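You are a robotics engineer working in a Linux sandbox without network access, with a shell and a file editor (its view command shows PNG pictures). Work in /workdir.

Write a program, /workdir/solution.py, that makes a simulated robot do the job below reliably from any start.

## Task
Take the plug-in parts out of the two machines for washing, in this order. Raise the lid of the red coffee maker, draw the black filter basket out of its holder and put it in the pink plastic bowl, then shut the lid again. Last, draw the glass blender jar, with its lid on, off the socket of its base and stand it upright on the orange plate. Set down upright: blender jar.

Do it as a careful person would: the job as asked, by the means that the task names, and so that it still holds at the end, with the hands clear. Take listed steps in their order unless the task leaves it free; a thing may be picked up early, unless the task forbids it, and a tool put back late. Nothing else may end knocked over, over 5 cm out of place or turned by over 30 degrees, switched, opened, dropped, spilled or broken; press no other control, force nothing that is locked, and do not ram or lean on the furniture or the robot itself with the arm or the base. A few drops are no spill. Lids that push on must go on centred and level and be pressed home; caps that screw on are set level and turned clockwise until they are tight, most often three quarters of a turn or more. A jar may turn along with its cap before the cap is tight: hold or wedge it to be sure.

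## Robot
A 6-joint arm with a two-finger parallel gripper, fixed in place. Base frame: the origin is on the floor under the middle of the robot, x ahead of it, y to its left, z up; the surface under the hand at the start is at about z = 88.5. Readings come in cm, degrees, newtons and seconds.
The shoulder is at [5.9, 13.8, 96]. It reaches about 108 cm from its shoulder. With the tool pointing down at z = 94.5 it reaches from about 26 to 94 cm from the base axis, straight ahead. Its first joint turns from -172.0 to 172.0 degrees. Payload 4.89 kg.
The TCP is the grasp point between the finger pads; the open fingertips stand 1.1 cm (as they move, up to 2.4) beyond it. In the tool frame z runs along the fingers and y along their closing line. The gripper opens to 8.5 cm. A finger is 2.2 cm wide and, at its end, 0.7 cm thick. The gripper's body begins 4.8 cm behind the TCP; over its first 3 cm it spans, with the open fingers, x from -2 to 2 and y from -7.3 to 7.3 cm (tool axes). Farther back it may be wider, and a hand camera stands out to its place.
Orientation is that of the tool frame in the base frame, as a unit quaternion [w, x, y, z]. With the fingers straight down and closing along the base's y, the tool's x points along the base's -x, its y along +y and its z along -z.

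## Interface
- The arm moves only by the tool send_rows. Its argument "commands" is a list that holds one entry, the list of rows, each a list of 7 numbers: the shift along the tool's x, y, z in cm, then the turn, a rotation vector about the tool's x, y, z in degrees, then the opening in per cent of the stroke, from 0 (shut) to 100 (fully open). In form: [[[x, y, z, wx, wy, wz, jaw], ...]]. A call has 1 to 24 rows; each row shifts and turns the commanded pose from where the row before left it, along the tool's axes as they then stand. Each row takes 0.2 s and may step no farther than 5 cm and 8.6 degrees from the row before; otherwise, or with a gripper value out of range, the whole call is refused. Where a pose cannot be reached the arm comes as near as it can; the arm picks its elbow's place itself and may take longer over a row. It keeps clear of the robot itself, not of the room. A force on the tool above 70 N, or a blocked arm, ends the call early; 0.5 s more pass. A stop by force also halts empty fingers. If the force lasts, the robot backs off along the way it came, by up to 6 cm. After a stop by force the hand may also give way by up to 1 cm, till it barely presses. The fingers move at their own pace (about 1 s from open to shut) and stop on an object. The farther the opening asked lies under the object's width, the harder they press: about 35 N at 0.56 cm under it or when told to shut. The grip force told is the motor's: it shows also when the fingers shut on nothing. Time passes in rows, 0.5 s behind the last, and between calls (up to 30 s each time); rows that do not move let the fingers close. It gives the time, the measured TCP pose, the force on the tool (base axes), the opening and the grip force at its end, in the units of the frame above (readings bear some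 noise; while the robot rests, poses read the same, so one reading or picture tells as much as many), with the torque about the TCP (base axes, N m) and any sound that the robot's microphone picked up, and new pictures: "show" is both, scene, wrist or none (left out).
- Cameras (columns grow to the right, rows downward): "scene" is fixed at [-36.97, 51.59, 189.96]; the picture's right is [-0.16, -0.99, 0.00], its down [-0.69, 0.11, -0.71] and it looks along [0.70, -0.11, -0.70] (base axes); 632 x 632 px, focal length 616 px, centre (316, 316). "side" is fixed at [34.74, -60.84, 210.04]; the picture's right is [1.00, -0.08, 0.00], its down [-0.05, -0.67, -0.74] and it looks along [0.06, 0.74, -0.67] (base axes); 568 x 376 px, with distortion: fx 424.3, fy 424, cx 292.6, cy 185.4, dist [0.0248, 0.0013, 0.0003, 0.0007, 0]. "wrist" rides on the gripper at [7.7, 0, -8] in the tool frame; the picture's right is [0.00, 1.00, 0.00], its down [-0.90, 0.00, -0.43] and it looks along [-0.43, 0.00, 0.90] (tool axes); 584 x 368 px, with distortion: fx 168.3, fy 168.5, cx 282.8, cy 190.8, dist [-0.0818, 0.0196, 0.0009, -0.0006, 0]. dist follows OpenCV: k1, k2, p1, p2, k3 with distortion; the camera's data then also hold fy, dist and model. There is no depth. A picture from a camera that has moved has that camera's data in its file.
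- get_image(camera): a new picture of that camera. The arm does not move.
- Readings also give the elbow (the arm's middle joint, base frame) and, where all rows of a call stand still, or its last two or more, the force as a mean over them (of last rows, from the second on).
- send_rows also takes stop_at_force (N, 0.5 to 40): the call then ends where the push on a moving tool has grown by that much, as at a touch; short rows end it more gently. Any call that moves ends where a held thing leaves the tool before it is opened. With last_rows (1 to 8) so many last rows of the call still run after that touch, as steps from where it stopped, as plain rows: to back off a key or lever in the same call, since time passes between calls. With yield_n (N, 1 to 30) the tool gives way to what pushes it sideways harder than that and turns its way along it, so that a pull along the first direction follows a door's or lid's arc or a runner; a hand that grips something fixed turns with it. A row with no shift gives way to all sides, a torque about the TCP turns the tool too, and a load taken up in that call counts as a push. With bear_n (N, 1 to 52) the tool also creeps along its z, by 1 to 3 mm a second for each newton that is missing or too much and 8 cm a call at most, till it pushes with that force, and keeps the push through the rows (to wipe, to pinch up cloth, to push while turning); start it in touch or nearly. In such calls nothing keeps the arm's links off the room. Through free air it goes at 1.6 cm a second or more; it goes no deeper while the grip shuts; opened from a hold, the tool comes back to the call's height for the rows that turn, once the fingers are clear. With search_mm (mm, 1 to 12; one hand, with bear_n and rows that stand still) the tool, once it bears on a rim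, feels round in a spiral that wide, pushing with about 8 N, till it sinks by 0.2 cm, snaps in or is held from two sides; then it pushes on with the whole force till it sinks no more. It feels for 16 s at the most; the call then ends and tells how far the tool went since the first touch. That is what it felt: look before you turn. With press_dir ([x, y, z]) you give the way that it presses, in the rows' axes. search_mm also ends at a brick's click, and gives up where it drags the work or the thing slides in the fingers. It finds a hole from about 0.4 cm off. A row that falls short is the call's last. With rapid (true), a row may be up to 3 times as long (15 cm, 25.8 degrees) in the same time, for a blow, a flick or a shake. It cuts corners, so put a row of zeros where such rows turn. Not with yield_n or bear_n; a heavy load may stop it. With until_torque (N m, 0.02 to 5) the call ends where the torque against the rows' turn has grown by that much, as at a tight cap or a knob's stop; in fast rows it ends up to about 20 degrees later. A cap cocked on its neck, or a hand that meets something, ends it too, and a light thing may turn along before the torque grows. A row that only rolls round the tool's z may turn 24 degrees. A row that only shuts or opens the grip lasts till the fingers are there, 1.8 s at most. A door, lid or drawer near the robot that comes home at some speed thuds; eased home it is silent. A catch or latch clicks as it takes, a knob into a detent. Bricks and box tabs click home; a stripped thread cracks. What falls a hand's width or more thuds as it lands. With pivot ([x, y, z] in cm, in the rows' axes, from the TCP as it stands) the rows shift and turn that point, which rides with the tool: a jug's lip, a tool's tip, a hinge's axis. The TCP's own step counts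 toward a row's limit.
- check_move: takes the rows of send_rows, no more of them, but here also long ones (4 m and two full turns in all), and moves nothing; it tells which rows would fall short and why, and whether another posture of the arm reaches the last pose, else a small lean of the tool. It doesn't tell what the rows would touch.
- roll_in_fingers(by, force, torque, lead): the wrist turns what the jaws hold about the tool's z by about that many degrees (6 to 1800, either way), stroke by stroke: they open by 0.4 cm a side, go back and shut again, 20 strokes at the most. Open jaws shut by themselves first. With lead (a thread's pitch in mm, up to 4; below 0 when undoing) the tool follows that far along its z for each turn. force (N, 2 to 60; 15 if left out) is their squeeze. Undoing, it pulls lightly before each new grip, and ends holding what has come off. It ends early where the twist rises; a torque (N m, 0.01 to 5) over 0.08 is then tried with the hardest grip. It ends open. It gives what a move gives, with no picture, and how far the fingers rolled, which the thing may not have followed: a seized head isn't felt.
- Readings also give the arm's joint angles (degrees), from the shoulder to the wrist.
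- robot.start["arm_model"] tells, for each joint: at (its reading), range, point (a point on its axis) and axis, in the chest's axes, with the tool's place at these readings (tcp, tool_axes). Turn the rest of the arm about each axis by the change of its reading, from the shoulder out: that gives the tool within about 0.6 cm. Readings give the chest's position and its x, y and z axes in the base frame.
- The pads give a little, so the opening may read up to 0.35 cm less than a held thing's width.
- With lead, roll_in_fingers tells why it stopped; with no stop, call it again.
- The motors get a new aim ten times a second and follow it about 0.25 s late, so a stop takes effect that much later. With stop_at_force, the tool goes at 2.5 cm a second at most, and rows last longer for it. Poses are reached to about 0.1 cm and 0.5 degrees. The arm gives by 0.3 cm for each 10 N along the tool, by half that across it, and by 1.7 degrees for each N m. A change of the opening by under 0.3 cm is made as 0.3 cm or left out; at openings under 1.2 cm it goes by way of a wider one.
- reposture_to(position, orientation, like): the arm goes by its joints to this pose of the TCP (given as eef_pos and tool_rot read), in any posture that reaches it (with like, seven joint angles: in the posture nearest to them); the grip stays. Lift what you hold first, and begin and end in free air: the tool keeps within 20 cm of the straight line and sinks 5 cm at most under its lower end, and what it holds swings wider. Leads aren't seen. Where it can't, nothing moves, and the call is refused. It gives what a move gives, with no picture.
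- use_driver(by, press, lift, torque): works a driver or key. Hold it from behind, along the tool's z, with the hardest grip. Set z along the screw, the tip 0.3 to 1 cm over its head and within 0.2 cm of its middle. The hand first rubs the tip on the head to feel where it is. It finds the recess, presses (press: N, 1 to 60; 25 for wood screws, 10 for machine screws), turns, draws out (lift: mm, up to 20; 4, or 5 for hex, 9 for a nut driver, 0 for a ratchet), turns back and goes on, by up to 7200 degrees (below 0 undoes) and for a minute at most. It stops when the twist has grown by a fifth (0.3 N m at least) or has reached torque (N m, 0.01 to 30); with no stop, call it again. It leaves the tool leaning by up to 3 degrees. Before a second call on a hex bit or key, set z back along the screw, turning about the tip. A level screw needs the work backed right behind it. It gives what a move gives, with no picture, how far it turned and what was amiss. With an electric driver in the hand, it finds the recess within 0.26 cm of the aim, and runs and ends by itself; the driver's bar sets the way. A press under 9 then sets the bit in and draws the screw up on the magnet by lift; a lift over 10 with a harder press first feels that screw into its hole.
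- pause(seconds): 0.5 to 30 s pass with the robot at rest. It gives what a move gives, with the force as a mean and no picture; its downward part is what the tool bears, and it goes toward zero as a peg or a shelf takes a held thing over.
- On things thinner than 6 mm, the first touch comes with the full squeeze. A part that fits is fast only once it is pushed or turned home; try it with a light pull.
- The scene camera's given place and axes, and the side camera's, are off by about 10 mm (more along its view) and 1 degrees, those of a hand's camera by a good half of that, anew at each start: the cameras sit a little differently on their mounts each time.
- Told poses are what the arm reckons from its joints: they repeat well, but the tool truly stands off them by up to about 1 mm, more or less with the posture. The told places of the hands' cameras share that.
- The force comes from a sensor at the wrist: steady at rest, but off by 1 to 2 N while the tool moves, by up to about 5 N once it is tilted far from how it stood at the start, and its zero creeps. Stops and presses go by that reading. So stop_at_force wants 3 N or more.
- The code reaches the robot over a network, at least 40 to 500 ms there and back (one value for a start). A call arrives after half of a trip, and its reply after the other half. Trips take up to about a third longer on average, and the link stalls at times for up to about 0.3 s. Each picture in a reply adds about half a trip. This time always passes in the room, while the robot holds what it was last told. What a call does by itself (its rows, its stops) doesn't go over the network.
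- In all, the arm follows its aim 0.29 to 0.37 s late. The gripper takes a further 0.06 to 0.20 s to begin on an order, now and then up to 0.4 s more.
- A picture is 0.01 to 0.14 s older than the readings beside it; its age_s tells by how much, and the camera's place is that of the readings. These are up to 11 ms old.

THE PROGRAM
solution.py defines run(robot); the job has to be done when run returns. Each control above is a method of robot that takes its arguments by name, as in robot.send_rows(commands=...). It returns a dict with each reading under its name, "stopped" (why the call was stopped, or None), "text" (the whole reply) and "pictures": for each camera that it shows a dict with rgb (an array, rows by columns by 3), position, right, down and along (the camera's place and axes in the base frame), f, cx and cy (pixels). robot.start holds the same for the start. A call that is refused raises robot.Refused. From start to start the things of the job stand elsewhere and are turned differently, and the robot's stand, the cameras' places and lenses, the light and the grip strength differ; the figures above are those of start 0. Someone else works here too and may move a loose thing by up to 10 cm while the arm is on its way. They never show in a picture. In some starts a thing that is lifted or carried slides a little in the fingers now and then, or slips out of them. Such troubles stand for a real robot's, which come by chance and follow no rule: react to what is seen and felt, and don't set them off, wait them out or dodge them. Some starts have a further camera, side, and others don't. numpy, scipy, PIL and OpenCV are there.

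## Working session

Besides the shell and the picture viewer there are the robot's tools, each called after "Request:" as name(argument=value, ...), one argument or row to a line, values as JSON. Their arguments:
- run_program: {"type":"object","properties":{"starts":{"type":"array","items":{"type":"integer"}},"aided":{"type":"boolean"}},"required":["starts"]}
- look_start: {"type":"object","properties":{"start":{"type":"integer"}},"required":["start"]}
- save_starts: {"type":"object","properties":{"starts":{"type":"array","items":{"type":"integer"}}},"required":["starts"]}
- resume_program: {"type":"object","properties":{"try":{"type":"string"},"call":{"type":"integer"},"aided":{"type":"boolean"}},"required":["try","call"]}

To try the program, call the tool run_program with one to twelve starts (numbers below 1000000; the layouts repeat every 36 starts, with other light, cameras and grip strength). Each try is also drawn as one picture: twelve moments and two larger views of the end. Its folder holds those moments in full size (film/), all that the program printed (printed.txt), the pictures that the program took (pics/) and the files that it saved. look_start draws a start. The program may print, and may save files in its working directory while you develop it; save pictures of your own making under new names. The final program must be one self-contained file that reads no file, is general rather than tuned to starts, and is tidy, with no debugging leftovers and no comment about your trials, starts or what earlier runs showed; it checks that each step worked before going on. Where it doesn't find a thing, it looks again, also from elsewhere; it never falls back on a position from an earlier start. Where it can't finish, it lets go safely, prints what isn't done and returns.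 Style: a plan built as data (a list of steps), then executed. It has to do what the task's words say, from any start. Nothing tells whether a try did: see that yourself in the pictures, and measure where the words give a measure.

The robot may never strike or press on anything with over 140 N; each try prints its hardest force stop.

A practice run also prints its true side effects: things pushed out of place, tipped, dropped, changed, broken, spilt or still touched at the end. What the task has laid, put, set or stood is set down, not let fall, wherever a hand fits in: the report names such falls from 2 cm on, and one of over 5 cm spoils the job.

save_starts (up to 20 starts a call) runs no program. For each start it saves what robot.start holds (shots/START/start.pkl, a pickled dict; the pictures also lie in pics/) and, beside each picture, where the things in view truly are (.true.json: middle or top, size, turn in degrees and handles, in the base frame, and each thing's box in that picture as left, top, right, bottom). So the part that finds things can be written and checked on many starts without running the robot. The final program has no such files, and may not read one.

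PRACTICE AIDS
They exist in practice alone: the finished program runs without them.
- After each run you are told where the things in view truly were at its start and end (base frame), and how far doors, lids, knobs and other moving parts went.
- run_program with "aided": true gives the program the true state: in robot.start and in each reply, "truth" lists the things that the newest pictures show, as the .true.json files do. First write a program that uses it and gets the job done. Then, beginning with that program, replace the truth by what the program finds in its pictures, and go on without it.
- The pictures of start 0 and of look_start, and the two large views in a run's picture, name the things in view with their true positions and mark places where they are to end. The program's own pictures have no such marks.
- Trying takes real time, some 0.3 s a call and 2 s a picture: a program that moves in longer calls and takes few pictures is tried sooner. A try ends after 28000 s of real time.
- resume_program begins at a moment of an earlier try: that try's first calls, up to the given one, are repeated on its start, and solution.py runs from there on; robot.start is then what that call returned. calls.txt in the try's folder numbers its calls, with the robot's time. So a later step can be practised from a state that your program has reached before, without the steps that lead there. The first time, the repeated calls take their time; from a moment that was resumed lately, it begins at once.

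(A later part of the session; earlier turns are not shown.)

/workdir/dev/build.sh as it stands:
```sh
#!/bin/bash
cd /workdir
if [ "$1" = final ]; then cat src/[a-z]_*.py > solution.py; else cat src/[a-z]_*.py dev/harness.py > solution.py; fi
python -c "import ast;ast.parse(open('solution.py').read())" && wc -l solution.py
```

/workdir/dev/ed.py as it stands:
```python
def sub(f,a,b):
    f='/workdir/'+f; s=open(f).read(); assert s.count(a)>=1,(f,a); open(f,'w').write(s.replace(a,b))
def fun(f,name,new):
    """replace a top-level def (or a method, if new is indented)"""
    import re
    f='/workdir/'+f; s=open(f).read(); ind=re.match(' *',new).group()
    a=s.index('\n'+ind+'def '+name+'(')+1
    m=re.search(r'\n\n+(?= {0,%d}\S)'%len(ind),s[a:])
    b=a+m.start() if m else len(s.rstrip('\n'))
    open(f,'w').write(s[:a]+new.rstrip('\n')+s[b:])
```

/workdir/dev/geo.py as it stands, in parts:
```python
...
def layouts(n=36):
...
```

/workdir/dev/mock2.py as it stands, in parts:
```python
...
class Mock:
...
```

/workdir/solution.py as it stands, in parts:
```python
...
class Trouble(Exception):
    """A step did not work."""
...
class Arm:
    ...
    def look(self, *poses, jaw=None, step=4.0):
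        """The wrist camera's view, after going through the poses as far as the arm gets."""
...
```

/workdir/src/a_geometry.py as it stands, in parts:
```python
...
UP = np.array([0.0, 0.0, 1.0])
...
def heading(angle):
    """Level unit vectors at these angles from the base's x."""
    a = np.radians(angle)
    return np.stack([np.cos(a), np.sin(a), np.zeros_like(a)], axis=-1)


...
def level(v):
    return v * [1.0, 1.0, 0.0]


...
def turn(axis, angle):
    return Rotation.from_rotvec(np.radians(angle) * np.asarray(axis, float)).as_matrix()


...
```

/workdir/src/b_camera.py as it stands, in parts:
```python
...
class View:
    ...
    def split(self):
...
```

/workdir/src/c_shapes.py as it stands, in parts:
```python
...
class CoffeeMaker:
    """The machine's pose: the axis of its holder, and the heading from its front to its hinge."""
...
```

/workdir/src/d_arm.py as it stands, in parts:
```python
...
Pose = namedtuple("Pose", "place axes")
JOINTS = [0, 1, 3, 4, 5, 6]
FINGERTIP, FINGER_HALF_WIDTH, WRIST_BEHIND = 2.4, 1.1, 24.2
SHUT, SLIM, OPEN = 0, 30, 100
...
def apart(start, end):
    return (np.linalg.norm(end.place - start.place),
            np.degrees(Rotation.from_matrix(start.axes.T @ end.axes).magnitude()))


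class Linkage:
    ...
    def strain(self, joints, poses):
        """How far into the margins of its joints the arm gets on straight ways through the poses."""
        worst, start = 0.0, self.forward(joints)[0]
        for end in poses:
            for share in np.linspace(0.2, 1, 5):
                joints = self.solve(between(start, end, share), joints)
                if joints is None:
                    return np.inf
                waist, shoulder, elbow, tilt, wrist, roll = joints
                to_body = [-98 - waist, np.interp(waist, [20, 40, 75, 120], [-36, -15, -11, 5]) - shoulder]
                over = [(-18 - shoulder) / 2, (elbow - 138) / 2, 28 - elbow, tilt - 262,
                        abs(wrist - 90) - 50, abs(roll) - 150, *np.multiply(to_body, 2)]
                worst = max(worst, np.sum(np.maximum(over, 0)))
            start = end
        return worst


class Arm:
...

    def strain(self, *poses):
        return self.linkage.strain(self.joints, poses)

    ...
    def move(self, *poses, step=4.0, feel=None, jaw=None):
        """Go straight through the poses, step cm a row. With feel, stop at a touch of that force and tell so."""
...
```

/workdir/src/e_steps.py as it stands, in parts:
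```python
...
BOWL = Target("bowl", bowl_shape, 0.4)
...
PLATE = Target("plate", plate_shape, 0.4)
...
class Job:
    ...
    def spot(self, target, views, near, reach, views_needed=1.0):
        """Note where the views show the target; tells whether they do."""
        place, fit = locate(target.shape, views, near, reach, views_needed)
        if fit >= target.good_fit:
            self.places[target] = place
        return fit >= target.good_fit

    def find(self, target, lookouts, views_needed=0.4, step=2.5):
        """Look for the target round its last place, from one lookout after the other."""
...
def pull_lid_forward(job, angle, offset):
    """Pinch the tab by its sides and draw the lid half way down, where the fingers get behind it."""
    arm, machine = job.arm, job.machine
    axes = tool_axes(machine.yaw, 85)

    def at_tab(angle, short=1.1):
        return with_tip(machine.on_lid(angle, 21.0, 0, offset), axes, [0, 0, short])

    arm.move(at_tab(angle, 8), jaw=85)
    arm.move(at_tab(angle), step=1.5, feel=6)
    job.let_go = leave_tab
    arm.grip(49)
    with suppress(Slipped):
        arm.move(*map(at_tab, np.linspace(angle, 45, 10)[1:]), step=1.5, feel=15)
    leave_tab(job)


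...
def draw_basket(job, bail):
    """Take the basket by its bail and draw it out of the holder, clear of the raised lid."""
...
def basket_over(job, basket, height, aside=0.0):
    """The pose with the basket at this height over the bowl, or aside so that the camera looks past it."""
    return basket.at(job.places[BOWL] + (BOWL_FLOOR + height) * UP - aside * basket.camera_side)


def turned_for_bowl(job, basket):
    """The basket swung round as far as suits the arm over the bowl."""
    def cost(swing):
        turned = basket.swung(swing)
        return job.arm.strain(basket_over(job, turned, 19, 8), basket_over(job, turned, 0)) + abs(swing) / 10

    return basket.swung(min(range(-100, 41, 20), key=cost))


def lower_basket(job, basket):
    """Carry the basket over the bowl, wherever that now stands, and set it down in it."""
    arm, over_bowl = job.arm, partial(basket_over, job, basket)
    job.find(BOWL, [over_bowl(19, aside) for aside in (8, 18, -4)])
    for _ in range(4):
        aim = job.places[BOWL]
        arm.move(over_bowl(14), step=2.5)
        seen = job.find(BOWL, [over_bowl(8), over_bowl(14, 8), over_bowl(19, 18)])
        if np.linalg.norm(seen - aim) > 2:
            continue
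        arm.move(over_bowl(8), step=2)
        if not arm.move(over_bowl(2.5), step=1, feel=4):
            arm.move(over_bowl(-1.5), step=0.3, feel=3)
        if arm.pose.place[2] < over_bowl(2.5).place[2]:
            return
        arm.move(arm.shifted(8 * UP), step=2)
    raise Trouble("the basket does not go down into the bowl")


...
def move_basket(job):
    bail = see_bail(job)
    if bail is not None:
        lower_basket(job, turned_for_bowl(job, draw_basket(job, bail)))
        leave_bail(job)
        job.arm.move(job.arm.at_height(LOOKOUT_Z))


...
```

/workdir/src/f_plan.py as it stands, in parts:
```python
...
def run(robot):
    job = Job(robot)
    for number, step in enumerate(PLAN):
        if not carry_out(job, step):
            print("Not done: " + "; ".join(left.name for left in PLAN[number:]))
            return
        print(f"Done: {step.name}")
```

```bash
cd /workdir; cat src/a_geometry.py src/b_camera.py src/c_shapes.py
```

```text
"""Take the filter basket and the blender jar out of their machines for washing.

Lengths are in cm, angles in degrees and forces in N, all in the robot's base frame.
The things are found with the wrist camera, by fitting their shapes to the pictures.
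"""
from collections import namedtuple
from contextlib import suppress
from functools import partial

import cv2
import numpy as np
from scipy.ndimage import map_coordinates
from scipy.optimize import least_squares
from scipy.spatial.transform import Rotation

UP = np.array([0.0, 0.0, 1.0])


class Trouble(Exception):
    """A step did not work."""


# ---------------------------------------------------------------- geometry

def unit(v):
    return v / np.linalg.norm(v, axis=-1, keepdims=True)


def heading(angle):
    """Level unit vectors at these angles from the base's x."""
    a = np.radians(angle)
    return np.stack([np.cos(a), np.sin(a), np.zeros_like(a)], axis=-1)


def bearing(v):
    return np.degrees(np.arctan2(v[..., 1], v[..., 0]))


def level(v):
    return v * [1.0, 1.0, 0.0]


def wrap(angle):
    return (angle + 180) % 360 - 180


def turn(axis, angle):
    return Rotation.from_rotvec(np.radians(angle) * np.asarray(axis, float)).as_matrix()


def tool_axes(yaw, pitch, roll=0.0):
    """Tool frame with the fingers down (pitch 0) or raised towards yaw (level at 90)."""
    return turn(UP, yaw) @ turn([0, 1, 0], -pitch) @ np.diag([-1.0, 1.0, -1.0]) @ turn(UP, roll)


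def steps(reach, step):
    return np.arange(-reach, reach + step / 2, step)


def grid(middle, reach, step):
    """Level square grid of points round a middle."""
    x, y = np.meshgrid(steps(reach, step), steps(reach, step))
    return middle + np.stack([x.ravel(), y.ravel(), np.zeros(x.size)], axis=-1)


def ramp(x, zero, one):
    return np.clip((x - zero) / (one - zero), 0, 1)


# ---------------------------------------------------------------- pictures

class View:
    """A picture of the wrist camera, split into the colour layers that tell the things apart."""

    def __init__(self, picture):
        self.told_place = np.array(picture["position"], float)
        told = np.column_stack([picture["right"], picture["down"], picture["along"]])
        self.told_axes = Rotation.from_matrix(told).as_matrix()
        self.focal = np.array([picture["f"], picture.get("fy", picture["f"])], float)
        self.centre = np.array([picture["cx"], picture["cy"]], float) - 0.5
        self.dist = np.array(picture.get("dist", np.zeros(5)), float)
        self.shift(np.zeros(6))
        self.rgb = np.asarray(picture["rgb"], np.uint8)
        self.clear = self.beside_gripper()
        self.layers = self.split()
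        self.marks = None

    def shift(self, offset):
        """Put the camera off its told place by [x, y, z, turns about x, y, z] in its own axes."""
        self.place = self.told_place + self.told_axes @ offset[:3]
        self.axes = self.told_axes @ Rotation.from_rotvec(np.radians(offset[3:])).as_matrix()

    def beside_gripper(self):
        rows, columns = np.indices(self.rgb.shape[:2])
        x = (columns - self.centre[0]) / self.focal[0]
        y = (rows - self.centre[1]) / self.focal[1]
        return (y < 0.11) | (np.abs(x) > 0.5 + 1.15 * y)

    def split(self):
        r, g, b = cv2.split(cv2.GaussianBlur(self.rgb.astype(np.float32), (0, 0), 0.7))
        excess = np.maximum(r - np.minimum(g, b), 0)
        purity, hue = excess / (r + 6), (b - g) / (excess + 3)
        layers = {
            "red": ramp(purity, 0.42, 0.62) * ramp(hue, -0.22, -0.12) * ramp(hue, 0.24, 0.14),
            "pink": ramp(purity, 0.25, 0.42) * ramp(hue, 0.07, 0.15) * ramp(hue, 1.1, 0.9),
            "orange": ramp(purity, 0.55, 0.72) * ramp(hue, -0.72, -0.6) * ramp(hue, -0.09, -0.17),
            "dark": -np.log((r + g + b) / 3 + 10),
            "cool": np.minimum(np.log((g + 10) / (r + 10)), 0.2) / 0.06,
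        }
        return {name: np.where(self.clear, layer, np.nan).astype(np.float32)
                for name, layer in layers.items()}

    def project(self, points):
        local = (points - self.place) @ self.axes
        depth = np.maximum(local[..., 2], 1e-3)
        x, y = local[..., 0] / depth, local[..., 1] / depth
        r2 = np.minimum(x * x + y * y, 9)
        k1, k2, p1, p2, k3 = self.dist
        gain = 1 + r2 * (k1 + r2 * (k2 + r2 * k3))
        bent = np.stack([x * gain + 2 * p1 * x * y + p2 * (r2 + 2 * x * x),
                         y * gain + 2 * p2 * x * y + p1 * (r2 + 2 * y * y)], axis=-1)
        return bent * self.focal + self.centre

    def rays(self, pixels):
        """Directions of these pixels in the camera's own axes."""
        matrix = np.diag([*self.focal, 1.0])
        matrix[:2, 2] = self.centre
        flat = cv2.undistortPointsIter(np.reshape(pixels, (-1, 1, 2)), matrix, self.dist, None, None,
                                       (cv2.TERM_CRITERIA_COUNT, 30, 0)).reshape(-1, 2)
        return unit(np.column_stack([flat, np.ones(len(flat))]))

    def sample(self, layer, points):
        """The layer's values at points in the room; NaN where the picture doesn't show them."""
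        pixels = np.clip(self.project(points), -9, 9999)
        return map_coordinates(self.layers[layer], [pixels[..., 1], pixels[..., 0]],
                               order=1, cval=np.nan, prefilter=False)

    def contrast(self, layer, inside, outside, full=1.0):
        """By how much the layer is stronger at the inside points than at their partners outside."""
        return np.clip((self.sample(layer, inside) - self.sample(layer, outside)) / full, -1, 1)

    def landmarks(self):
        """Pixel directions and descriptors of the picture's distinct spots."""
        if self.marks is None:
            grey = cv2.cvtColor(self.rgb, cv2.COLOR_RGB2GRAY)
            finder = cv2.SIFT_create(contrastThreshold=0.02, enable_precise_upscale=True)
            spots, descriptors = finder.detectAndCompute(grey, self.clear.astype(np.uint8))
            enough = len(spots) > 1
            self.marks = (self.rays([s.pt for s in spots]), descriptors) if enough else ()
        return self.marks


def ray_miss(first, second, rays_first, rays_second):
    """By how many pixels matched rays of two views miss each other."""
    a, b = rays_first @ first.axes.T, rays_second @ second.axes.T
    base = unit(second.place - first.place)
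    across_a, across_b = np.cross(base, a), np.cross(base, b)
    spread = np.sqrt(np.sum(across_a ** 2 + across_b ** 2, axis=1))
    return first.focal[0] * np.sum(across_a * b, axis=1) / spread


def mount_offset(views):
    """How the wrist camera sits off its told place: so that the rays of matched spots meet."""
    pairs = []
    for i, first in enumerate(views):
        for second in views[:i]:
            apart = np.linalg.norm(first.place - second.place)
            if not (2 < apart < 45 and first.landmarks() and second.landmarks()):
                continue
            (rays_a, marks_a), (rays_b, marks_b) = first.landmarks(), second.landmarks()
            found = [best for best, next_best in cv2.BFMatcher().knnMatch(marks_a, marks_b, k=2)
                     if best.distance < 0.75 * next_best.distance]
            a, b = rays_a[[m.queryIdx for m in found]], rays_b[[m.trainIdx for m in found]]
            near = np.abs(ray_miss(first, second, a, b)) < 5
            pairs.append((first, second, a[near], b[near]))

    def misses(offset):
        for view in views:
            view.shift(offset)
        return np.concatenate([ray_miss(*pair) / 0.4 for pair in pairs] + [offset / 0.5])

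    offset = least_squares(misses, np.zeros(6), loss="cauchy").x
    misses(offset)
    return offset


# ---------------------------------------------------------------- shapes of the things

COUNTER = 88.5
HOLDER_Z, HOLDER_RADIUS = (109.5, 118.0), (5.7, 7.25)
LOGO_Z = 114.8
HINGE_BACK, HINGE_Z = 12.46, 118.8
LID_RADIUS, TAB_END, TAB_WIDTH = 7.9, 21.7, 4.2
BAIL_Z, BAIL_HEIGHT = 117.4, 9.2
BOWL_RADIUS, BOWL_Z, BOWL_FLOOR = 7.7, 94.8, 89.2
PLATE_RADIUS, PLATE_Z, PLATE_FLOOR = 11.6, 90.3, 89.1
JAR_FOOT_Z = 102.0
JAR_WALL_Z, JAR_WALL_RADIUS = (106.0, 124.0), (4.45, 5.85)
JAR_LID_Z, JAR_LID_RADIUS = 125.9, 6.5
COLLAR_Z, COLLAR_RADIUS = 102.4, 5.7
BAR_RADIUS = 9.4

# A cue pairs points just inside and just outside an edge of a round thing. Each point is
# (radius, angle from the side that faces the camera, height); 90 degrees is the silhouette.
Cue = namedtuple("Cue", "layer inside outside")
FLANKS = np.array([[-90.0], [90.0]])
ALL_ROUND = np.arange(0.0, 360.0, 10.0)
NEAR_SIDE = np.arange(-60.0, 61.0, 20.0)


def edge(layer, radius, angles, z, gap):
    return Cue(layer, (radius - gap, angles, z), (radius + gap, angles, z))


def bowl_shape(gap):
    return [edge("pink", BOWL_RADIUS, ALL_ROUND, BOWL_Z, gap)]


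def filled_bowl_shape(gap):
    return [Cue("pink", (BOWL_RADIUS - min(gap, 0.45), ALL_ROUND, BOWL_Z), (BOWL_RADIUS + gap, ALL_ROUND, BOWL_Z))]


def plate_shape(gap):
    return [edge("orange", PLATE_RADIUS, ALL_ROUND, PLATE_Z, gap)]


def holder_shape(gap):
    z = np.linspace(110.0, 117.0, 8)
    front = np.interp(116.5, HOLDER_Z, HOLDER_RADIUS)
    return [edge("red", np.interp(z, HOLDER_Z, HOLDER_RADIUS), FLANKS, z, gap),
            Cue("red", (front, NEAR_SIDE, 116.5), (0.0, NEAR_SIDE, 124.0))]


def jar_shape(gap, foot=JAR_FOOT_Z):
    drop = JAR_FOOT_Z - foot
    z, lid = np.linspace(113.0, 122.0, 7), JAR_LID_Z - drop
    return [edge("cool", np.interp(z, JAR_WALL_Z, JAR_WALL_RADIUS), FLANKS, z - drop, gap),
            edge("dark", JAR_LID_RADIUS, FLANKS, lid + np.array([-0.15, 0.15]), gap),
            Cue("dark", (JAR_LID_RADIUS - 0.5, NEAR_SIDE, lid), (JAR_LID_RADIUS, NEAR_SIDE, lid - 3)),
            Cue("dark", (JAR_LID_RADIUS - 0.5, NEAR_SIDE, lid), (JAR_LID_RADIUS, NEAR_SIDE + 180, lid + 1.5))]


def standing_jar_shape(gap):
    return jar_shape(gap, PLATE_FLOOR)


def blender_shape(gap):
    collar = (COLLAR_RADIUS, NEAR_SIDE, COLLAR_Z)
    return jar_shape(gap) + [Cue("dark", collar, (COLLAR_RADIUS - 1.5, NEAR_SIDE, COLLAR_Z + 3))]


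def round_points(view, middles, spec):
    radius, angle, z = (a.ravel() for a in np.broadcast_arrays(*spec))
    away = level(view.place - middles)
    distance = np.linalg.norm(away, axis=1, keepdims=True) + 1e-6
    narrowing = np.degrees(np.arcsin(np.minimum(radius / distance, 0.5)))
    around = bearing(away)[:, None] + angle - np.sin(np.radians(angle)) * narrowing
    return middles[:, None] + radius[:, None] * heading(around) + z[:, None] * UP


def pooled(contrasts, views_needed):
    """Mean over views and points; what is seen in fewer views than needed counts for less."""
    stack = np.stack(contrasts)
    seen = np.sum(np.isfinite(stack), axis=(0, 2))
    return np.nansum(stack, axis=(0, 2)) / np.maximum(seen, views_needed * stack.shape[2])


def fit_of(shape, views, middles, gap, views_needed):
    return np.mean([pooled([view.contrast(cue.layer, round_points(view, middles, cue.inside),
                                          round_points(view, middles, cue.outside))
                            for view in views], views_needed) for cue in shape(gap)], axis=0)


def peak(candidates, scores):
    """The middle of the best candidates, and the best score."""
    best = np.max(scores)
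    weights = np.maximum(scores - (best - 0.03 * abs(best) - 1e-9), 0)
    return np.average(candidates, axis=0, weights=weights), best


def locate(shape, views, middle, reach, views_needed=1.0):
    """Where within reach of the middle the round shape fits the views best, and how well (0 to 1)."""
    middle = level(np.asarray(middle, float))
    for step, gap in ((2.0, 2.0), (0.5, 1.0)):
        middles = grid(middle, reach, step)
        middle, reach = middles[np.argmax(fit_of(shape, views, middles, gap, views_needed))], 3 * step
    middles = grid(middle, 1.0, 0.1)
    middle, _ = peak(middles, fit_of(shape, views, middles, 0.35, views_needed))
    return middle, fit_of(shape, views, middle[None], 1.0, views_needed)[0]


def bowl_is_covered(view, middle):
    """Whether the inside of the bowl is in the picture and shows no pink."""
    inside = np.vstack([middle + radius * heading(ALL_ROUND) + BOWL_Z * UP for radius in (1.5, 3.0, 4.0)])
    return np.mean(view.sample("pink", inside) < 0.2) > 0.85


def logo_side(views, axis):
    """The bearing of the white logo on the holder's front, and how clearly it shows."""
    def on_holder(angles, z):
        return axis + np.interp(z, HOLDER_Z, HOLDER_RADIUS) * heading(angles) + z * UP

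    def fit(view, sides):
        letters, ends = sides[:, None] + steps(16, 4), sides[:, None] + np.array([-23, 23])
        band = np.minimum(*(view.contrast("red", on_holder(letters, LOGO_Z + rise), on_holder(letters, LOGO_Z))
                            for rise in (-1.4, 1.4)))
        band = np.hstack([band, view.contrast("red", on_holder(ends, LOGO_Z),
                                              on_holder(sides[:, None] + np.array([-15, 15]), LOGO_Z))])
        facing = np.abs(wrap(sides - bearing(view.place - axis))) < 45
        return np.where(facing[:, None], band, np.nan)

    sides = bearing(views[-1].place - axis) + steps(90, 0.5)
    return peak(sides, pooled([fit(view, sides) for view in views], 1.0))


def bar_fit(views, bars):
    """How well an upright glass bar at each of these places fits the views."""
    spine = bars[:, None] + np.linspace(113.0, 121.0, 17)[:, None] * UP
    fits = []
    for view in views:
        side = np.cross(UP, unit(level(bars - view.place)))[:, None]
        flanks = [pooled([view.contrast("cool", spine + way * 0.45 * side, spine + way * 1.2 * side)], 0.6)
                  for way in (-1, 1)]
        fits.append(np.minimum(*flanks) + 0.25 * (flanks[0] + flanks[1]))
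    return np.mean(fits, axis=0) / 1.5


def handle_side(views, axis):
    """The bearing of the jar's handle from its axis, and how clearly it shows."""
    sides = np.arange(0.0, 360.0, 2.0)
    rough = sides[np.argmax(bar_fit(views, axis + BAR_RADIUS * heading(sides)))]
    sides = rough + steps(8, 0.25)
    return peak(sides, bar_fit(views, axis + BAR_RADIUS * heading(sides)))


def bail_lie(views, axis):
    """The direction of the basket's bail across the holder (0 to 180), and how clearly it shows."""
    angles, offsets = (a.ravel() for a in np.meshgrid(np.arange(0.0, 180.0, 1.0), steps(0.6, 0.15)))
    along, across = heading(angles)[:, None], heading(angles + 90)[:, None]
    spine = axis + BAIL_Z * UP + offsets[:, None, None] * across + steps(3.5, 0.25)[:, None] * along
    flanks = [pooled([view.contrast("cool", spine, spine + way * 0.8 * across, 7) for view in views], 0.5)
              for way in (-1, 1)]
    doubled, fit = peak(heading(2 * angles), np.minimum(*flanks))
    return bearing(doubled) / 2 % 180, fit


class CoffeeMaker:
    """The machine's pose: the axis of its holder, and the heading from its front to its hinge."""

    def __init__(self, axis, yaw):
        self.axis, self.yaw = axis, yaw
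        self.back, self.left = heading(yaw), heading(yaw + 90)

    def ahead(self, distance, z):
        return self.axis - distance * self.back + z * UP

    def on_lid(self, angle, along, above=0.0, aside=0.0):
        """A point that rides with the lid when it is raised by this angle, measured from the hinge."""
        angle, along, above, aside = (np.asarray(a, float)[..., None] for a in (angle, along, above, aside))
        cos, sin = np.cos(np.radians(angle)), np.sin(np.radians(angle))
        return (self.ahead(-HINGE_BACK, HINGE_Z) + along * (sin * UP - cos * self.back)
                + above * (cos * UP + sin * self.back) + aside * self.left)

    def raised_lid(self, view):
        """The angle and sideways offset at which a raised lid fits the view best."""
        def outline(gap):
            rim = heading(np.concatenate([np.arange(25.0, 91.0, 5.0), -np.arange(25.0, 91.0, 5.0)]))
            disc = [HINGE_BACK, 0] + (LID_RADIUS + gap) * rim[:, :2]
            tab_end = [(TAB_END + gap, aside) for aside in steps(1.5, 0.5)]
            tab_sides = [(TAB_END - back, way * (TAB_WIDTH / 2 + gap)) for back in (0.4, 0.9) for way in (-1, 1)]
            return np.vstack([disc, tab_end, tab_sides]).T

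        angles, offsets = (a.reshape(-1, 1) for a in np.meshgrid(np.arange(25.0, 90.0, 0.5), steps(1.5, 0.1)))
        inside, outside = (self.on_lid(angles, along, 0, aside + offsets)
                           for along, aside in (outline(-0.3), outline(0.3)))
        fits = pooled([view.contrast("dark", inside, outside, 1.5)], 0.8)
        return peak(np.hstack([angles, offsets]), fits)[0]

    def lid_shows(self, view, angle):
        """Whether the view is darker where the lid would be at this angle than beside it."""
        along = np.arange(12.0, 20.0)[:, None]
        face, wall = (view.sample("dark", self.on_lid(angle, along, 0, aside)) for aside in (steps(3, 1), [-10, 10]))
        return np.nanmedian(face) - np.nanmedian(wall) > 0.3
```

```bash
cd /workdir; grep -n "bowl\|free_hand\|turn_towards\|put_basket\|leave_bail" runs/026_start45/trace.txt | cut -c1-330 | tail -42; cat runs/026_start45/printed.txt
```

```text
3:      TRUE plastic bowl [14.4 -53.2 91.8] 160.0 0
22:      = locate bowl_shape ([15.19 -49.50 0.00] 0.54)
24:13 31s move<turn_towards<look_round p[37.39 -46.44 123.8] F[1.4 0.7 -1.7] M[-0.22 0.08 -0.13] w8.51 q[-76 -13 107 136 76 -15]   
51:28 66s move<turn_towards<see_bail p[31.95 -49.56 123.51] F[1.2 0.5 -1.0] M[-0.14 0.12 -0.1] w8.47 q[-82 -13 107 136 76 -15]   
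64:      = locate bowl_shape ([14.54 -53.24 0.00] 0.94)
66:40 92s grip<put_basket_down<free_hand p[14.13 -53.1 113.26] F[0.94 0.27 -1.61] M[-0.05 0.08 -0.03] w0.57 q[-110 -2 98 95 60 -1]   
67:41 98s move<put_basket_down<free_hand p[14.04 -52.99 101.31] F[1.0 0.5 -1.5] M[-0.08 0.08 -0.04] w0.57 q[-110 2 112 113 60 -2] feel5  
68:42 100s move<put_basket_down<free_hand p[14.05 -53.04 99.46] F[0.2 -0.2 -0.8] M[-0.09 -0.01 -0.03] w0.57 q[-110 4 113 116 60 -1] feel5 stopped in row 6: the force on the tool changed by as much a 
69:43 101s grip<leave_bail<put_basket_down p[14.05 -52.94 99.48] F[0.47 0.07 -1.43] M[-0.05 0.0 -0.02] w2.58 q[-110 3 114 116 60 -2]   
70:44 104s move<leave_bail<put_basket_down p[12.17 -52.37 102.98] F[1.2 0.4 -1.6] M[-0.08 0.06 -0.06] w2.58 q[-112 1 110 109 60 -4] feel4  
71:45 106s move<free_hand p[10.74 -51.94 105.56] F[0.7 0.4 -1.9] M[-0.09 -0.02 -0.05] w2.58 q[-114 -1 108 104 60 -6] feel6  
72:46 113s move<free_hand p[10.72 -51.92 121.4] F[1.1 0.3 -1.6] M[-0.08 0.04 -0.05] w2.58 q[-114 -3 86 80 60 -6] feel6  out of reach approached as far as the arm can: row 11 (row 11: the arm would meet the robot's body; short by 0.7 cm and 0.0 degrees)
73:47 115s move<turn_towards<see_bail p[10.72 -51.92 121.4] F[1.3 0.7 -1.8] M[-0.12 0.07 -0.08] w8.51 q[-114 -3 86 80 60 -6]   out of reach approached as far as the arm can: row 1 (row 1: the arm would meet the robot's body; short by 2.4 cm and 7.0 degrees)
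74:48 116s move<turn_towards<see_bail p[10.72 -51.92 121.4] F[1.2 0.6 -1.9] M[-0.11 0.04 -0.07] w8.51 q[-114 -3 86 80 60 -6]   out of reach approached as far as the arm can: row 1 (row 1: the arm would meet the robot's body; short by 2.4 cm and 7.0 degrees)
75:49 117s move<turn_towards<see_bail p[10.72 -51.92 121.4] F[1.1 0.5 -1.7] M[-0.1 0.04 -0.06] w8.51 q[-114 -3 86 80 60 -6]   out of reach approached as far as the arm can: row 1 (row 1: the arm would meet the robot's body; short by 2.4 cm and 7.0 degrees)
76:50 118s move<turn_towards<see_bail p[10.72 -51.92 121.4] F[1.1 0.6 -1.9] M[-0.11 0.03 -0.07] w8.51 q[-114 -3 86 80 60 -6]   out of reach approached as far as the arm can: row 1 (row 1: the arm would meet the robot's body; short by 2.4 cm and 7.0 degrees)
Done: find the machines, the bowl and the plate
Done: measure the coffee maker
Done: raise the coffee maker's lid
bowl belief 0
put the filter basket in the bowl: the bowl is not to be seen
put the filter basket in the bowl: the arm fell short of its goal
put the filter basket in the bowl: the arm fell short of its goal
put the filter basket in the bowl: the arm fell short of its goal
put the filter basket in the bowl: the arm fell short of its goal
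Not done: put the filter basket in the bowl; shut the coffee maker's lid; stand the blender jar on the plate
```

```bash
cd /workdir; cp -r src dev/src_v26; cat > /tmp/e1.py <<'EOF'
from ed import *
fun('src/e_steps.py','turned_for_bowl','''def turned_for_bowl(job, basket):
    """The basket swung round as far as suits the arm over the bowl."""
    def cost(turned):
        way = basket_over(job, turned, 19, 8), basket_over(job, turned, 0)
        return job.arm.strain(*way) + apart(job.arm.pose, way[0])[1] / 10

    return min(map(basket.swung, range(-120, 41, 20)), key=cost)
''')
sub('src/e_steps.py','''    arm, over_bowl = job.arm, partial(basket_over, job, basket)
    job.find(BOWL, [over_bowl(19, aside) for aside in (8, 18, -4)])
    for _ in range(4):
        aim = job.places[BOWL]
''','''    arm, turned = job.arm, turned_for_bowl(job, basket)
    job.find(BOWL, [basket_over(job, turned, 19, aside) for aside in (8, 18, -4)])
    for _ in range(4):
        aim, over_bowl = job.places[BOWL], partial(basket_over, job, turned_for_bowl(job, basket))
''')
sub('src/e_steps.py','lower_basket(job, turned_for_bowl(job, draw_basket(job, bail)))','lower_basket(job, draw_basket(job, bail))')
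sub('src/d_arm.py','''    def strain(self, *poses):
''','''    def off_body(self):
        """The pose with the first joint turned back, if it has brought the arm close to the robot's body."""
        spin, foot = turn(UP, max(WAIST_LIMIT - self.joints[0], 0)), self.linkage.foot
        return Pose(foot + spin @ (self.pose.place - foot), spin @ self.pose.axes)

    def strain(self, *poses):
''')
sub('src/d_arm.py','to_body = [-98 - waist,','to_body = [WAIST_LIMIT - waist,')
sub('src/d_arm.py','JOINTS = [0, 1, 3, 4, 5, 6]\n','JOINTS, WAIST_LIMIT = [0, 1, 3, 4, 5, 6], -98\n')
sub('src/f_plan.py','''step=1.5, feel=6)
            break''','''step=1.5, feel=6)
            arm.move(arm.off_body(), step=1.5, feel=6)
            break''')
EOF
dev/py /tmp/e1.py; cat dev/lib.py; dev/build.sh; nproc; time dev/py mock2.py
cat > dev/mock3.py <<'EOF'
# bowl and plate truly move by 10 cm while the arm is on its way
import mock2, lib, sys, io, contextlib, numpy as np
from mock2 import *
from multiprocessing import Pool
Ls=layouts()
def one(a):
    i,ang=a; l=Ls[i]; m=Mock(l); sh=10*heading(l['yaw']+ang); st={'b':0,'p':0}
    tc=lambda n,k:level(np.array(l['th'][n]['centre']))+sh*st[k]
    def locate(shape,views,mid,reach,need=1):
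        n=shape.__name__
        if m.held: st['b']=1
        if m.hook: st['p']=1
        m.P=tc('plastic plate','p')
        return {'holder_shape':m.O,'blender_shape':m.J,'bowl_shape':tc('plastic bowl','b'),'filled_bowl_shape':tc('plastic bowl','b')}.get(n,m.P),.9
    lib.locate=locate; lib.bowl_is_covered=lambda v,m:True; lib.View=FakeView; lib.mount_offset=lambda v:np.zeros(6); lib.logo_side=lambda v,a:(l['yaw']+186,1); lib.handle_side=lambda v,a:(l['yaw']+108,1)
    lib.bail_lie=lambda v,a:((l['yaw']+96)%180,1); lib.bar_fit=lambda v,b:1-np.linalg.norm(b-m.bar,axis=1)
    lib.CoffeeMaker.raised_lid=lambda s,v:(m.lid,0); lib.CoffeeMaker.lid_shows=lambda s,v,a:a>25
    out=io.StringIO()
    with contextlib.redirect_stdout(out): lib.run(m)
    msg=[x for x in out.getvalue().split('\n') if x and not x.startswith('Done')]
    bad=sorted({w for w,r in m.rec if not r[0]})
    q1=min(r[2] for w,r in m.rec)
    return l['s'],ang,msg[:2],bad,list(getattr(m,'body',[]))[:3],round(q1),l['L'](tc('plastic bowl','b'))[:2].round(),l['L'](m.P)[:2].round()
if __name__=='__main__':
    with Pool(4) as p:
        for r in p.imap(one,[(i,a) for i in range(36) for a in range(0,360,45)]):
            if r[2] or r[3] or r[4]: print(*r,flush=True)
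EOF
```

```text
import glob,pickle,sys,time,os
_src=''.join(open(f).read() for f in sorted(glob.glob('/workdir/src/[a-z]_*.py')))
exec(compile(_src,'src','exec'))
np.set_printoptions(precision=2,suppress=True,linewidth=160)
def load(run):
    L=pickle.load(open(glob.glob(f'/workdir/runs/*{run}')[0]+'/log.pkl','rb'))
    V={}; T={}
    for e in L:
        if 'wrist' in e['r']['pictures']:
            v=View(e['r']['pictures']['wrist']); v.r=e['r']; v.T={t['name']:t for t in e['r'].get('truth') or []}
            tag=e['tag']
            while tag in V: tag+="'"
            V[tag]=v
            for k,t in v.T.items(): T.setdefault(k,t)
    return V,T
def loadcal(run,n=8):
    V,T=load(run); f=f'/tmp/cal_{run}.npy'
    if os.path.exists(f): off=np.load(f)
    else: off=mount_offset(list(V.values())[:n]); np.save(f,off)
    for v in V.values(): v.shift(off)
    return V,T
RUNS=['007_start0','007_start9','007_start10','007_start15']
def up(im): return np.ascontiguousarray(im[::-1,::-1])
def tile(ims,cols,path='/workdir/dev/m1.png'):
    ims=[im if im.ndim==3 else np.dstack([im]*3) for im in ims]
    h=max(i.shape[0] for i in ims)+2; w=max(i.shape[1] for i in ims)+2
    M=np.zeros((h*((len(ims)+cols-1)//cols),w*cols,3),np.uint8)
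    for k,im in enumerate(ims): M[k//cols*h:k//cols*h+im.shape[0],k%cols*w:k%cols*w+im.shape[1]]=im
    cv2.imwrite(path,M[...,::-1])
def rgbat(v,P):
    uv=v.project(P).astype(np.float32); im=cv2.remap(v.rgb,uv[...,0],uv[...,1],cv2.INTER_CUBIC)
    return (255*(im/255.)**.7).astype(np.uint8)
1216 solution.py
2
calls 107 t 107.00000000000098
                       dq, q1 q2 q3 q4 q5 q6 ranges, top, hand: cm/blender/moka/microwave; links: corner/microwave/bowl/counter
                survey  16  -79..19    -29..12     47..116    41..152    63..90    -75..17   173.4 [ 8.8 17.1 10.1 23.8  7.6 36.9 30.2 38.8]
  measure_coffee_maker  14 -105..41    -25..9      89..113   104..162    40..110   -61..16   150.2 [ 5.4 21.9 22.3 24.1 19.6 44.4 24.5 33.3]
             raise_lid  19  -98..27    -10..35     53..130   151..209    38..74    -33..-3   146.0 [ 0.  36.5 22.8 57.2 68.8 55.8  7.3 16.3]
               see_lid  11  -96..23    -13..25     70..112   140..187    34..73    -27..-4   147.9 [ 6.2 36.9 24.  52.  57.1 55.6 23.2 32.2]
              see_bail  11  -95..25    -13..31     51..110   116..175    39..77    -37..-8   150.3 [ 0.4 36.1 19.9 50.8 55.1 54.3 25.9 34.9]
           draw_basket   8  -98..26    -14..35     42..102   103..138    46..78    -29..71   151.3 [ 0.  34.4 19.2 53.3 68.1 56.2 30.2 39.1]
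          lower_basket   9  -98..11    -35..16     73..137    71..155    46..114   -32..141  151.0 [ 7.7 32.2 18.5 40.1 53.7 49.4 14.6 19.9]
            leave_bail   3  -86..-14   -34..12    105..137    84..155    60..115   -35..143  130.4 [10.1 32.2 17.7 40.1 55.8 49.4 14.6 19.9]
           move_basket   7  -86..-15   -35..7      83..129    59..142    60..115   -35..143  148.3 [10.1 34.  19.7 41.4 53.4 52.  21.4 26.9]
     basket_is_in_bowl   8  -98..5     -28..3      84..107    65..118    64..114   -29..135  150.6 [11.4 31.7 22.1 43.1 51.7 55.  34.8 41.6]
              shut_lid  13  -95..23    -15..26     68..119    87..199    38..89    -33..-5   151.3 [ 0.  34.3 23.  45.3 53.4 54.3 11.6 20.6]
      pull_lid_forward   8  -93..24     -1..42     42..103   168..191    36..63    -10..-3   146.6 [ 3.9 36.7 27.9 59.6 73.1 59.1 21.4 30.4]
             leave_tab   4  -94..19      3..27     75..106   185..191    33..58     -8..-3   140.2 [ 4.  38.9 28.1 58.4 74.5 61.7 21.4 30.4]
              move_jar  11  -94..70    -19..24     65..114    81..179    34..109   -46..10   151.3 [ 8.4 13.3 19.  20.  21.6 33.1 25.5 34.4]
              hook_jar   7  -38..69     -2..54     49..116   156..209    74..106    15..87   148.9 [35.6  0.  18.8  2.9 22.7 14.1  8.4 16.2]
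              draw_jar   4  -39..65     12..54     47..120   180..224    73..89     80..87   129.3 [35.5  0.  19.   2.7 28.9 14.1  6.9 15.7]
             lower_jar   4  -38..88      1..33     92..150   215..240    74..141    80..92   125.0 [19.3 11.2 18.9 12.7 30.5 30.4  4.2  6.7]
    plate_is_under_jar   0  -25..83      6..37    105..151   218..242    79..134    80..92   116.9 [19.3 17.2 20.2 12.7 31.9 32.4  3.3  3.5]
              land_jar   1  -25..83      6..37    105..151   218..242    79..134    80..92   116.9 [19.3 17.2 20.2 12.7 31.9 32.4  3.3  3.5]
          leave_handle   1  -25..84     14..37    106..152   222..243    78..135    81..97   113.8 [19.4 17.3 20.2 12.8 34.1 32.4  3.2  3.3]
   slide_out_of_handle   3  -24..98      9..36    107..154   219..244    76..151    84..105  117.6 [19.7 17.3 20.2 13.1 27.5 32.9  3.2  3.3]
       rise_beside_jar   9  -25..96    -17..28     79..142   162..224    89..148    87..110  141.1 [16.1  5.  17.8 10.5 16.2 29.  11.2 10.2]
       jar_is_on_plate   9  -77..81    -20..20     83..123    81..172    74..126   -17..101  151.3 [ 8.4  4.1 19.  13.3 17.8 31.  24.3 30.8]
real	0m33.153s
user	0m32.929s
sys	0m0.240s
```

```bash
cd /workdir; export OMP_NUM_THREADS=1 OPENBLAS_NUM_THREADS=1; time dev/py mock3.py | cut -c1-260
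```

```text
0 180 [] [] [('look_past_jar', 102, -3), ('look_past_jar', 99, -3)] -66 [-49. -18.] [-49.  38.]
0 225 [] [] [('look_past_jar', 96, -6)] -66 [-46. -25.] [-46.  31.]
2 135 [] [] [('jar_is_on_plate', 78, -12), ('jar_is_on_plate', 75, -12), ('jar_is_on_plate', 87, -9)] -66 [-52.   7.] [-47.  42.]
2 180 [] [] [('rise_beside_jar', 99, -9), ('rise_beside_jar', 102, -6), ('jar_is_on_plate', 69, -18)] -66 [-55.  -0.] [-50.  35.]
2 225 [] [] [('rise_beside_jar', 87, -12), ('rise_beside_jar', 90, -9), ('rise_beside_jar', 81, -18)] -66 [-52.  -7.] [-47.  28.]
2 270 [] [] [('jar_is_on_plate', 63, -15), ('jar_is_on_plate', 48, -18), ('jar_is_on_plate', 42, -15)] -66 [-45. -10.] [-40.  25.]
5 180 [] [] [('rise_beside_jar', 36, -18), ('slide_out_of_handle', 42, 6), ('slide_out_of_handle', 30, 9)] -66 [-34.  -2.] [-53.  23.]
9 135 [] [] [('land_jar', -9, 3), ('slide_out_of_handle', 3, 9), ('land_jar', -9, 0)] -105 [-37.  -2.] [-45.  34.]
9 180 [] ['leave_handle', 'slide_out_of_handle'] [('land_jar', -12, 0), ('land_jar', -12, 6), ('lower_jar', -12, -6)] -105 [-40.  -9.] [-48.  27.]
9 225 [] [] [('basket_is_in_bowl', -108, -9), ('land_jar', -33, 0), ('land_jar', -33, 6)] -109 [-37. -16.] [-45.  20.]
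9 270 [] [] [('basket_is_in_bowl', -105, -6)] -106 [-30. -19.] [-38.  17.]
11 135 [] [] [('rise_beside_jar', 39, -18), ('rise_beside_jar', 42, -18), ('jar_is_on_plate', 36, -18)] -69 [-42.   7.] [-47.  38.]
11 180 [] [] [('rise_beside_jar', 45, -15), ('leave_handle', 33, 9), ('rise_beside_jar', 36, -24)] -80 [-44.  -0.] [-50.  31.]
11 225 [] [] [('slide_out_of_handle', 30, 9), ('slide_out_of_handle', 27, 9)] -78 [-42.  -7.] [-47.  24.]
15 180 [] [] [('land_jar', 9, 0), ('land_jar', 9, 6), ('slide_out_of_handle', 24, 6)] -100 [-56. -14.] [-49.   9.]
16 180 [] [] [('rise_beside_jar', 60, -18), ('jar_is_on_plate', 57, -18), ('jar_is_on_plate', 48, -18)] -66 [-37.  -4.] [-54.  38.]
16 225 [] [] [('rise_beside_jar', 48, -21), ('rise_beside_jar', 57, -15), ('rise_beside_jar', 51, -21)] -66 [-34. -11.] [-51.  31.]
18 180 [] [] [('slide_out_of_handle', 27, 9)] -66 [-35.   2.] [-45.  29.]
22 135 ['put the filter basket in the bowl: the bowl is not to be seen', 'put the filter basket in the bowl: the bowl is not to be seen'] [] [] -68 [-47.  22.] [-37.  40.]
22 180 ['put the filter basket in the bowl: the bowl is not to be seen', 'put the filter basket in the bowl: the bowl is not to be seen'] [] [] -84 [-50.  15.] [-37.  40.]
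23 180 [] [] [('rise_beside_jar', 48, -18), ('rise_beside_jar', 54, -18), ('jar_is_on_plate', 39, -21)] -66 [-34.  -4.] [-50.  38.]
23 225 [] [] [('rise_beside_jar', 45, -15), ('rise_beside_jar', 42, -18), ('slide_out_of_handle', 45, 9)] -66 [-31. -11.] [-47.  31.]
25 135 ['put the filter basket in the bowl: the bowl is not to be seen', 'put the filter basket in the bowl: the bowl is not to be seen'] [] [] -91 [-52.  23.] [-26.  46.]
25 180 ['put the filter basket in the bowl: the bowl is not to be seen', 'put the filter basket in the bowl: the bowl is not to be seen'] [] [] -100 [-55.  16.] [-26.  46.]
29 180 [] [] [('plate_is_under_jar', 15, 9), ('leave_handle', 15, 9), ('slide_out_of_handle', 24, 9)] -99 [-51.  -9.] [-43.  25.]
32 225 [] [] [('jar_is_on_plate', 39, -18), ('jar_is_on_plate', 36, -18), ('rise_beside_jar', 48, -15)] -77 [-40.  -3.] [-41.  41.]
33 135 ['put the filter basket in the bowl: the bowl is not to be seen', 'put the filter basket in the bowl: the bowl is not to be seen'] [] [] -92 [-47.  14.] [-34.  45.]
33 180 [] [] [('rise_beside_jar', 57, -15), ('slide_out_of_handle', 51, 9), ('slide_out_of_handle', 48, 9)] -97 [-50.   7.] [-44.  45.]
real	3m29.287s
user	6m52.574s
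sys	0m0.273s
```

```bash
cd /workdir; cat > /tmp/e2.py <<'EOF'
from ed import *
fun('src/e_steps.py','find','''    def find(self, target, lookouts, views_needed=0.4, step=2.5):
        """Look for the target round its last place, from one lookout after the other that suits the arm."""
        for pose in lookouts:
            view = self.arm.look(pose if self.arm.strain(pose) < 15 else self.arm.pose, step=step)
            if self.spot(target, [view], self.places[target], 14, views_needed):
                return self.places[target]
        raise Trouble(f"the {target.name} is not to be seen")
''')
EOF
dev/py /tmp/e2.py; cat > /tmp/m.py <<'EOF'
import mock3
for a in [(22,135),(22,180),(25,135),(25,180),(33,135),(9,225),(9,270)]:
    print(*mock3.one(a))
EOF
dev/py /tmp/m.py | cut -c1-300; cat > dev/fault_move.py <<'EOF'

# fault: the remembered places are 10 cm off, as if the bowl and the plate had been moved
def _angles(job):
    key = int(round(job.places[PLATE][0])), int(round(job.places[PLATE][1]))
    table = {(43, 7): (0, 0), (58, 21): (180, 180), (59, 36): (-90, -90), (53, 10): (90, 90), (34, -22): (0, -45), (19, 42): (135, 45)}
    return min(table.items(), key=lambda kv: np.hypot(kv[0][0] - key[0], kv[0][1] - key[1]))[1]
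_lb, _lj, _seen = lower_basket, lower_jar, {}
def lower_basket(job, basket):
    _seen.setdefault('a', _angles(job))
    if 'b' not in _seen: _seen['b'] = 1; job.places[BOWL] = job.places[BOWL] + 10 * heading(_seen['a'][0]); print('bowl belief', _seen['a'][0])
    return _lb(job, basket)
def lower_jar(job, jar):
    if 'p' not in _seen: _seen['p'] = 1; job.places[PLATE] = job.places[PLATE] + 10 * heading(_seen['a'][1]); print('plate belief', _seen['a'][1])
    return _lj(job, jar)
EOF
dev/build.sh; cat dev/fault_move.py >> solution.py
```

```text
22 135 [] [] [] -66 [-47.  22.] [-44.  47.]
22 180 [] [] [] -80 [-50.  15.] [-47.  40.]
25 135 [] [] [] -86 [-52.  23.] [-34.  53.]
25 180 [] [] [] -97 [-55.  16.] [-36.  46.]
33 135 [] [] [] -88 [-47.  14.] [-41.  52.]
9 225 [] [] [('leave_handle', -33, 9), ('shut_lid', -105, -9), ('land_jar', -33, 0)] -109 [-37. -16.] [-45.  20.]
9 270 [] [] [('basket_is_in_bowl', -105, -6)] -106 [-30. -19.] [-38.  17.]
1215 solution.py
```

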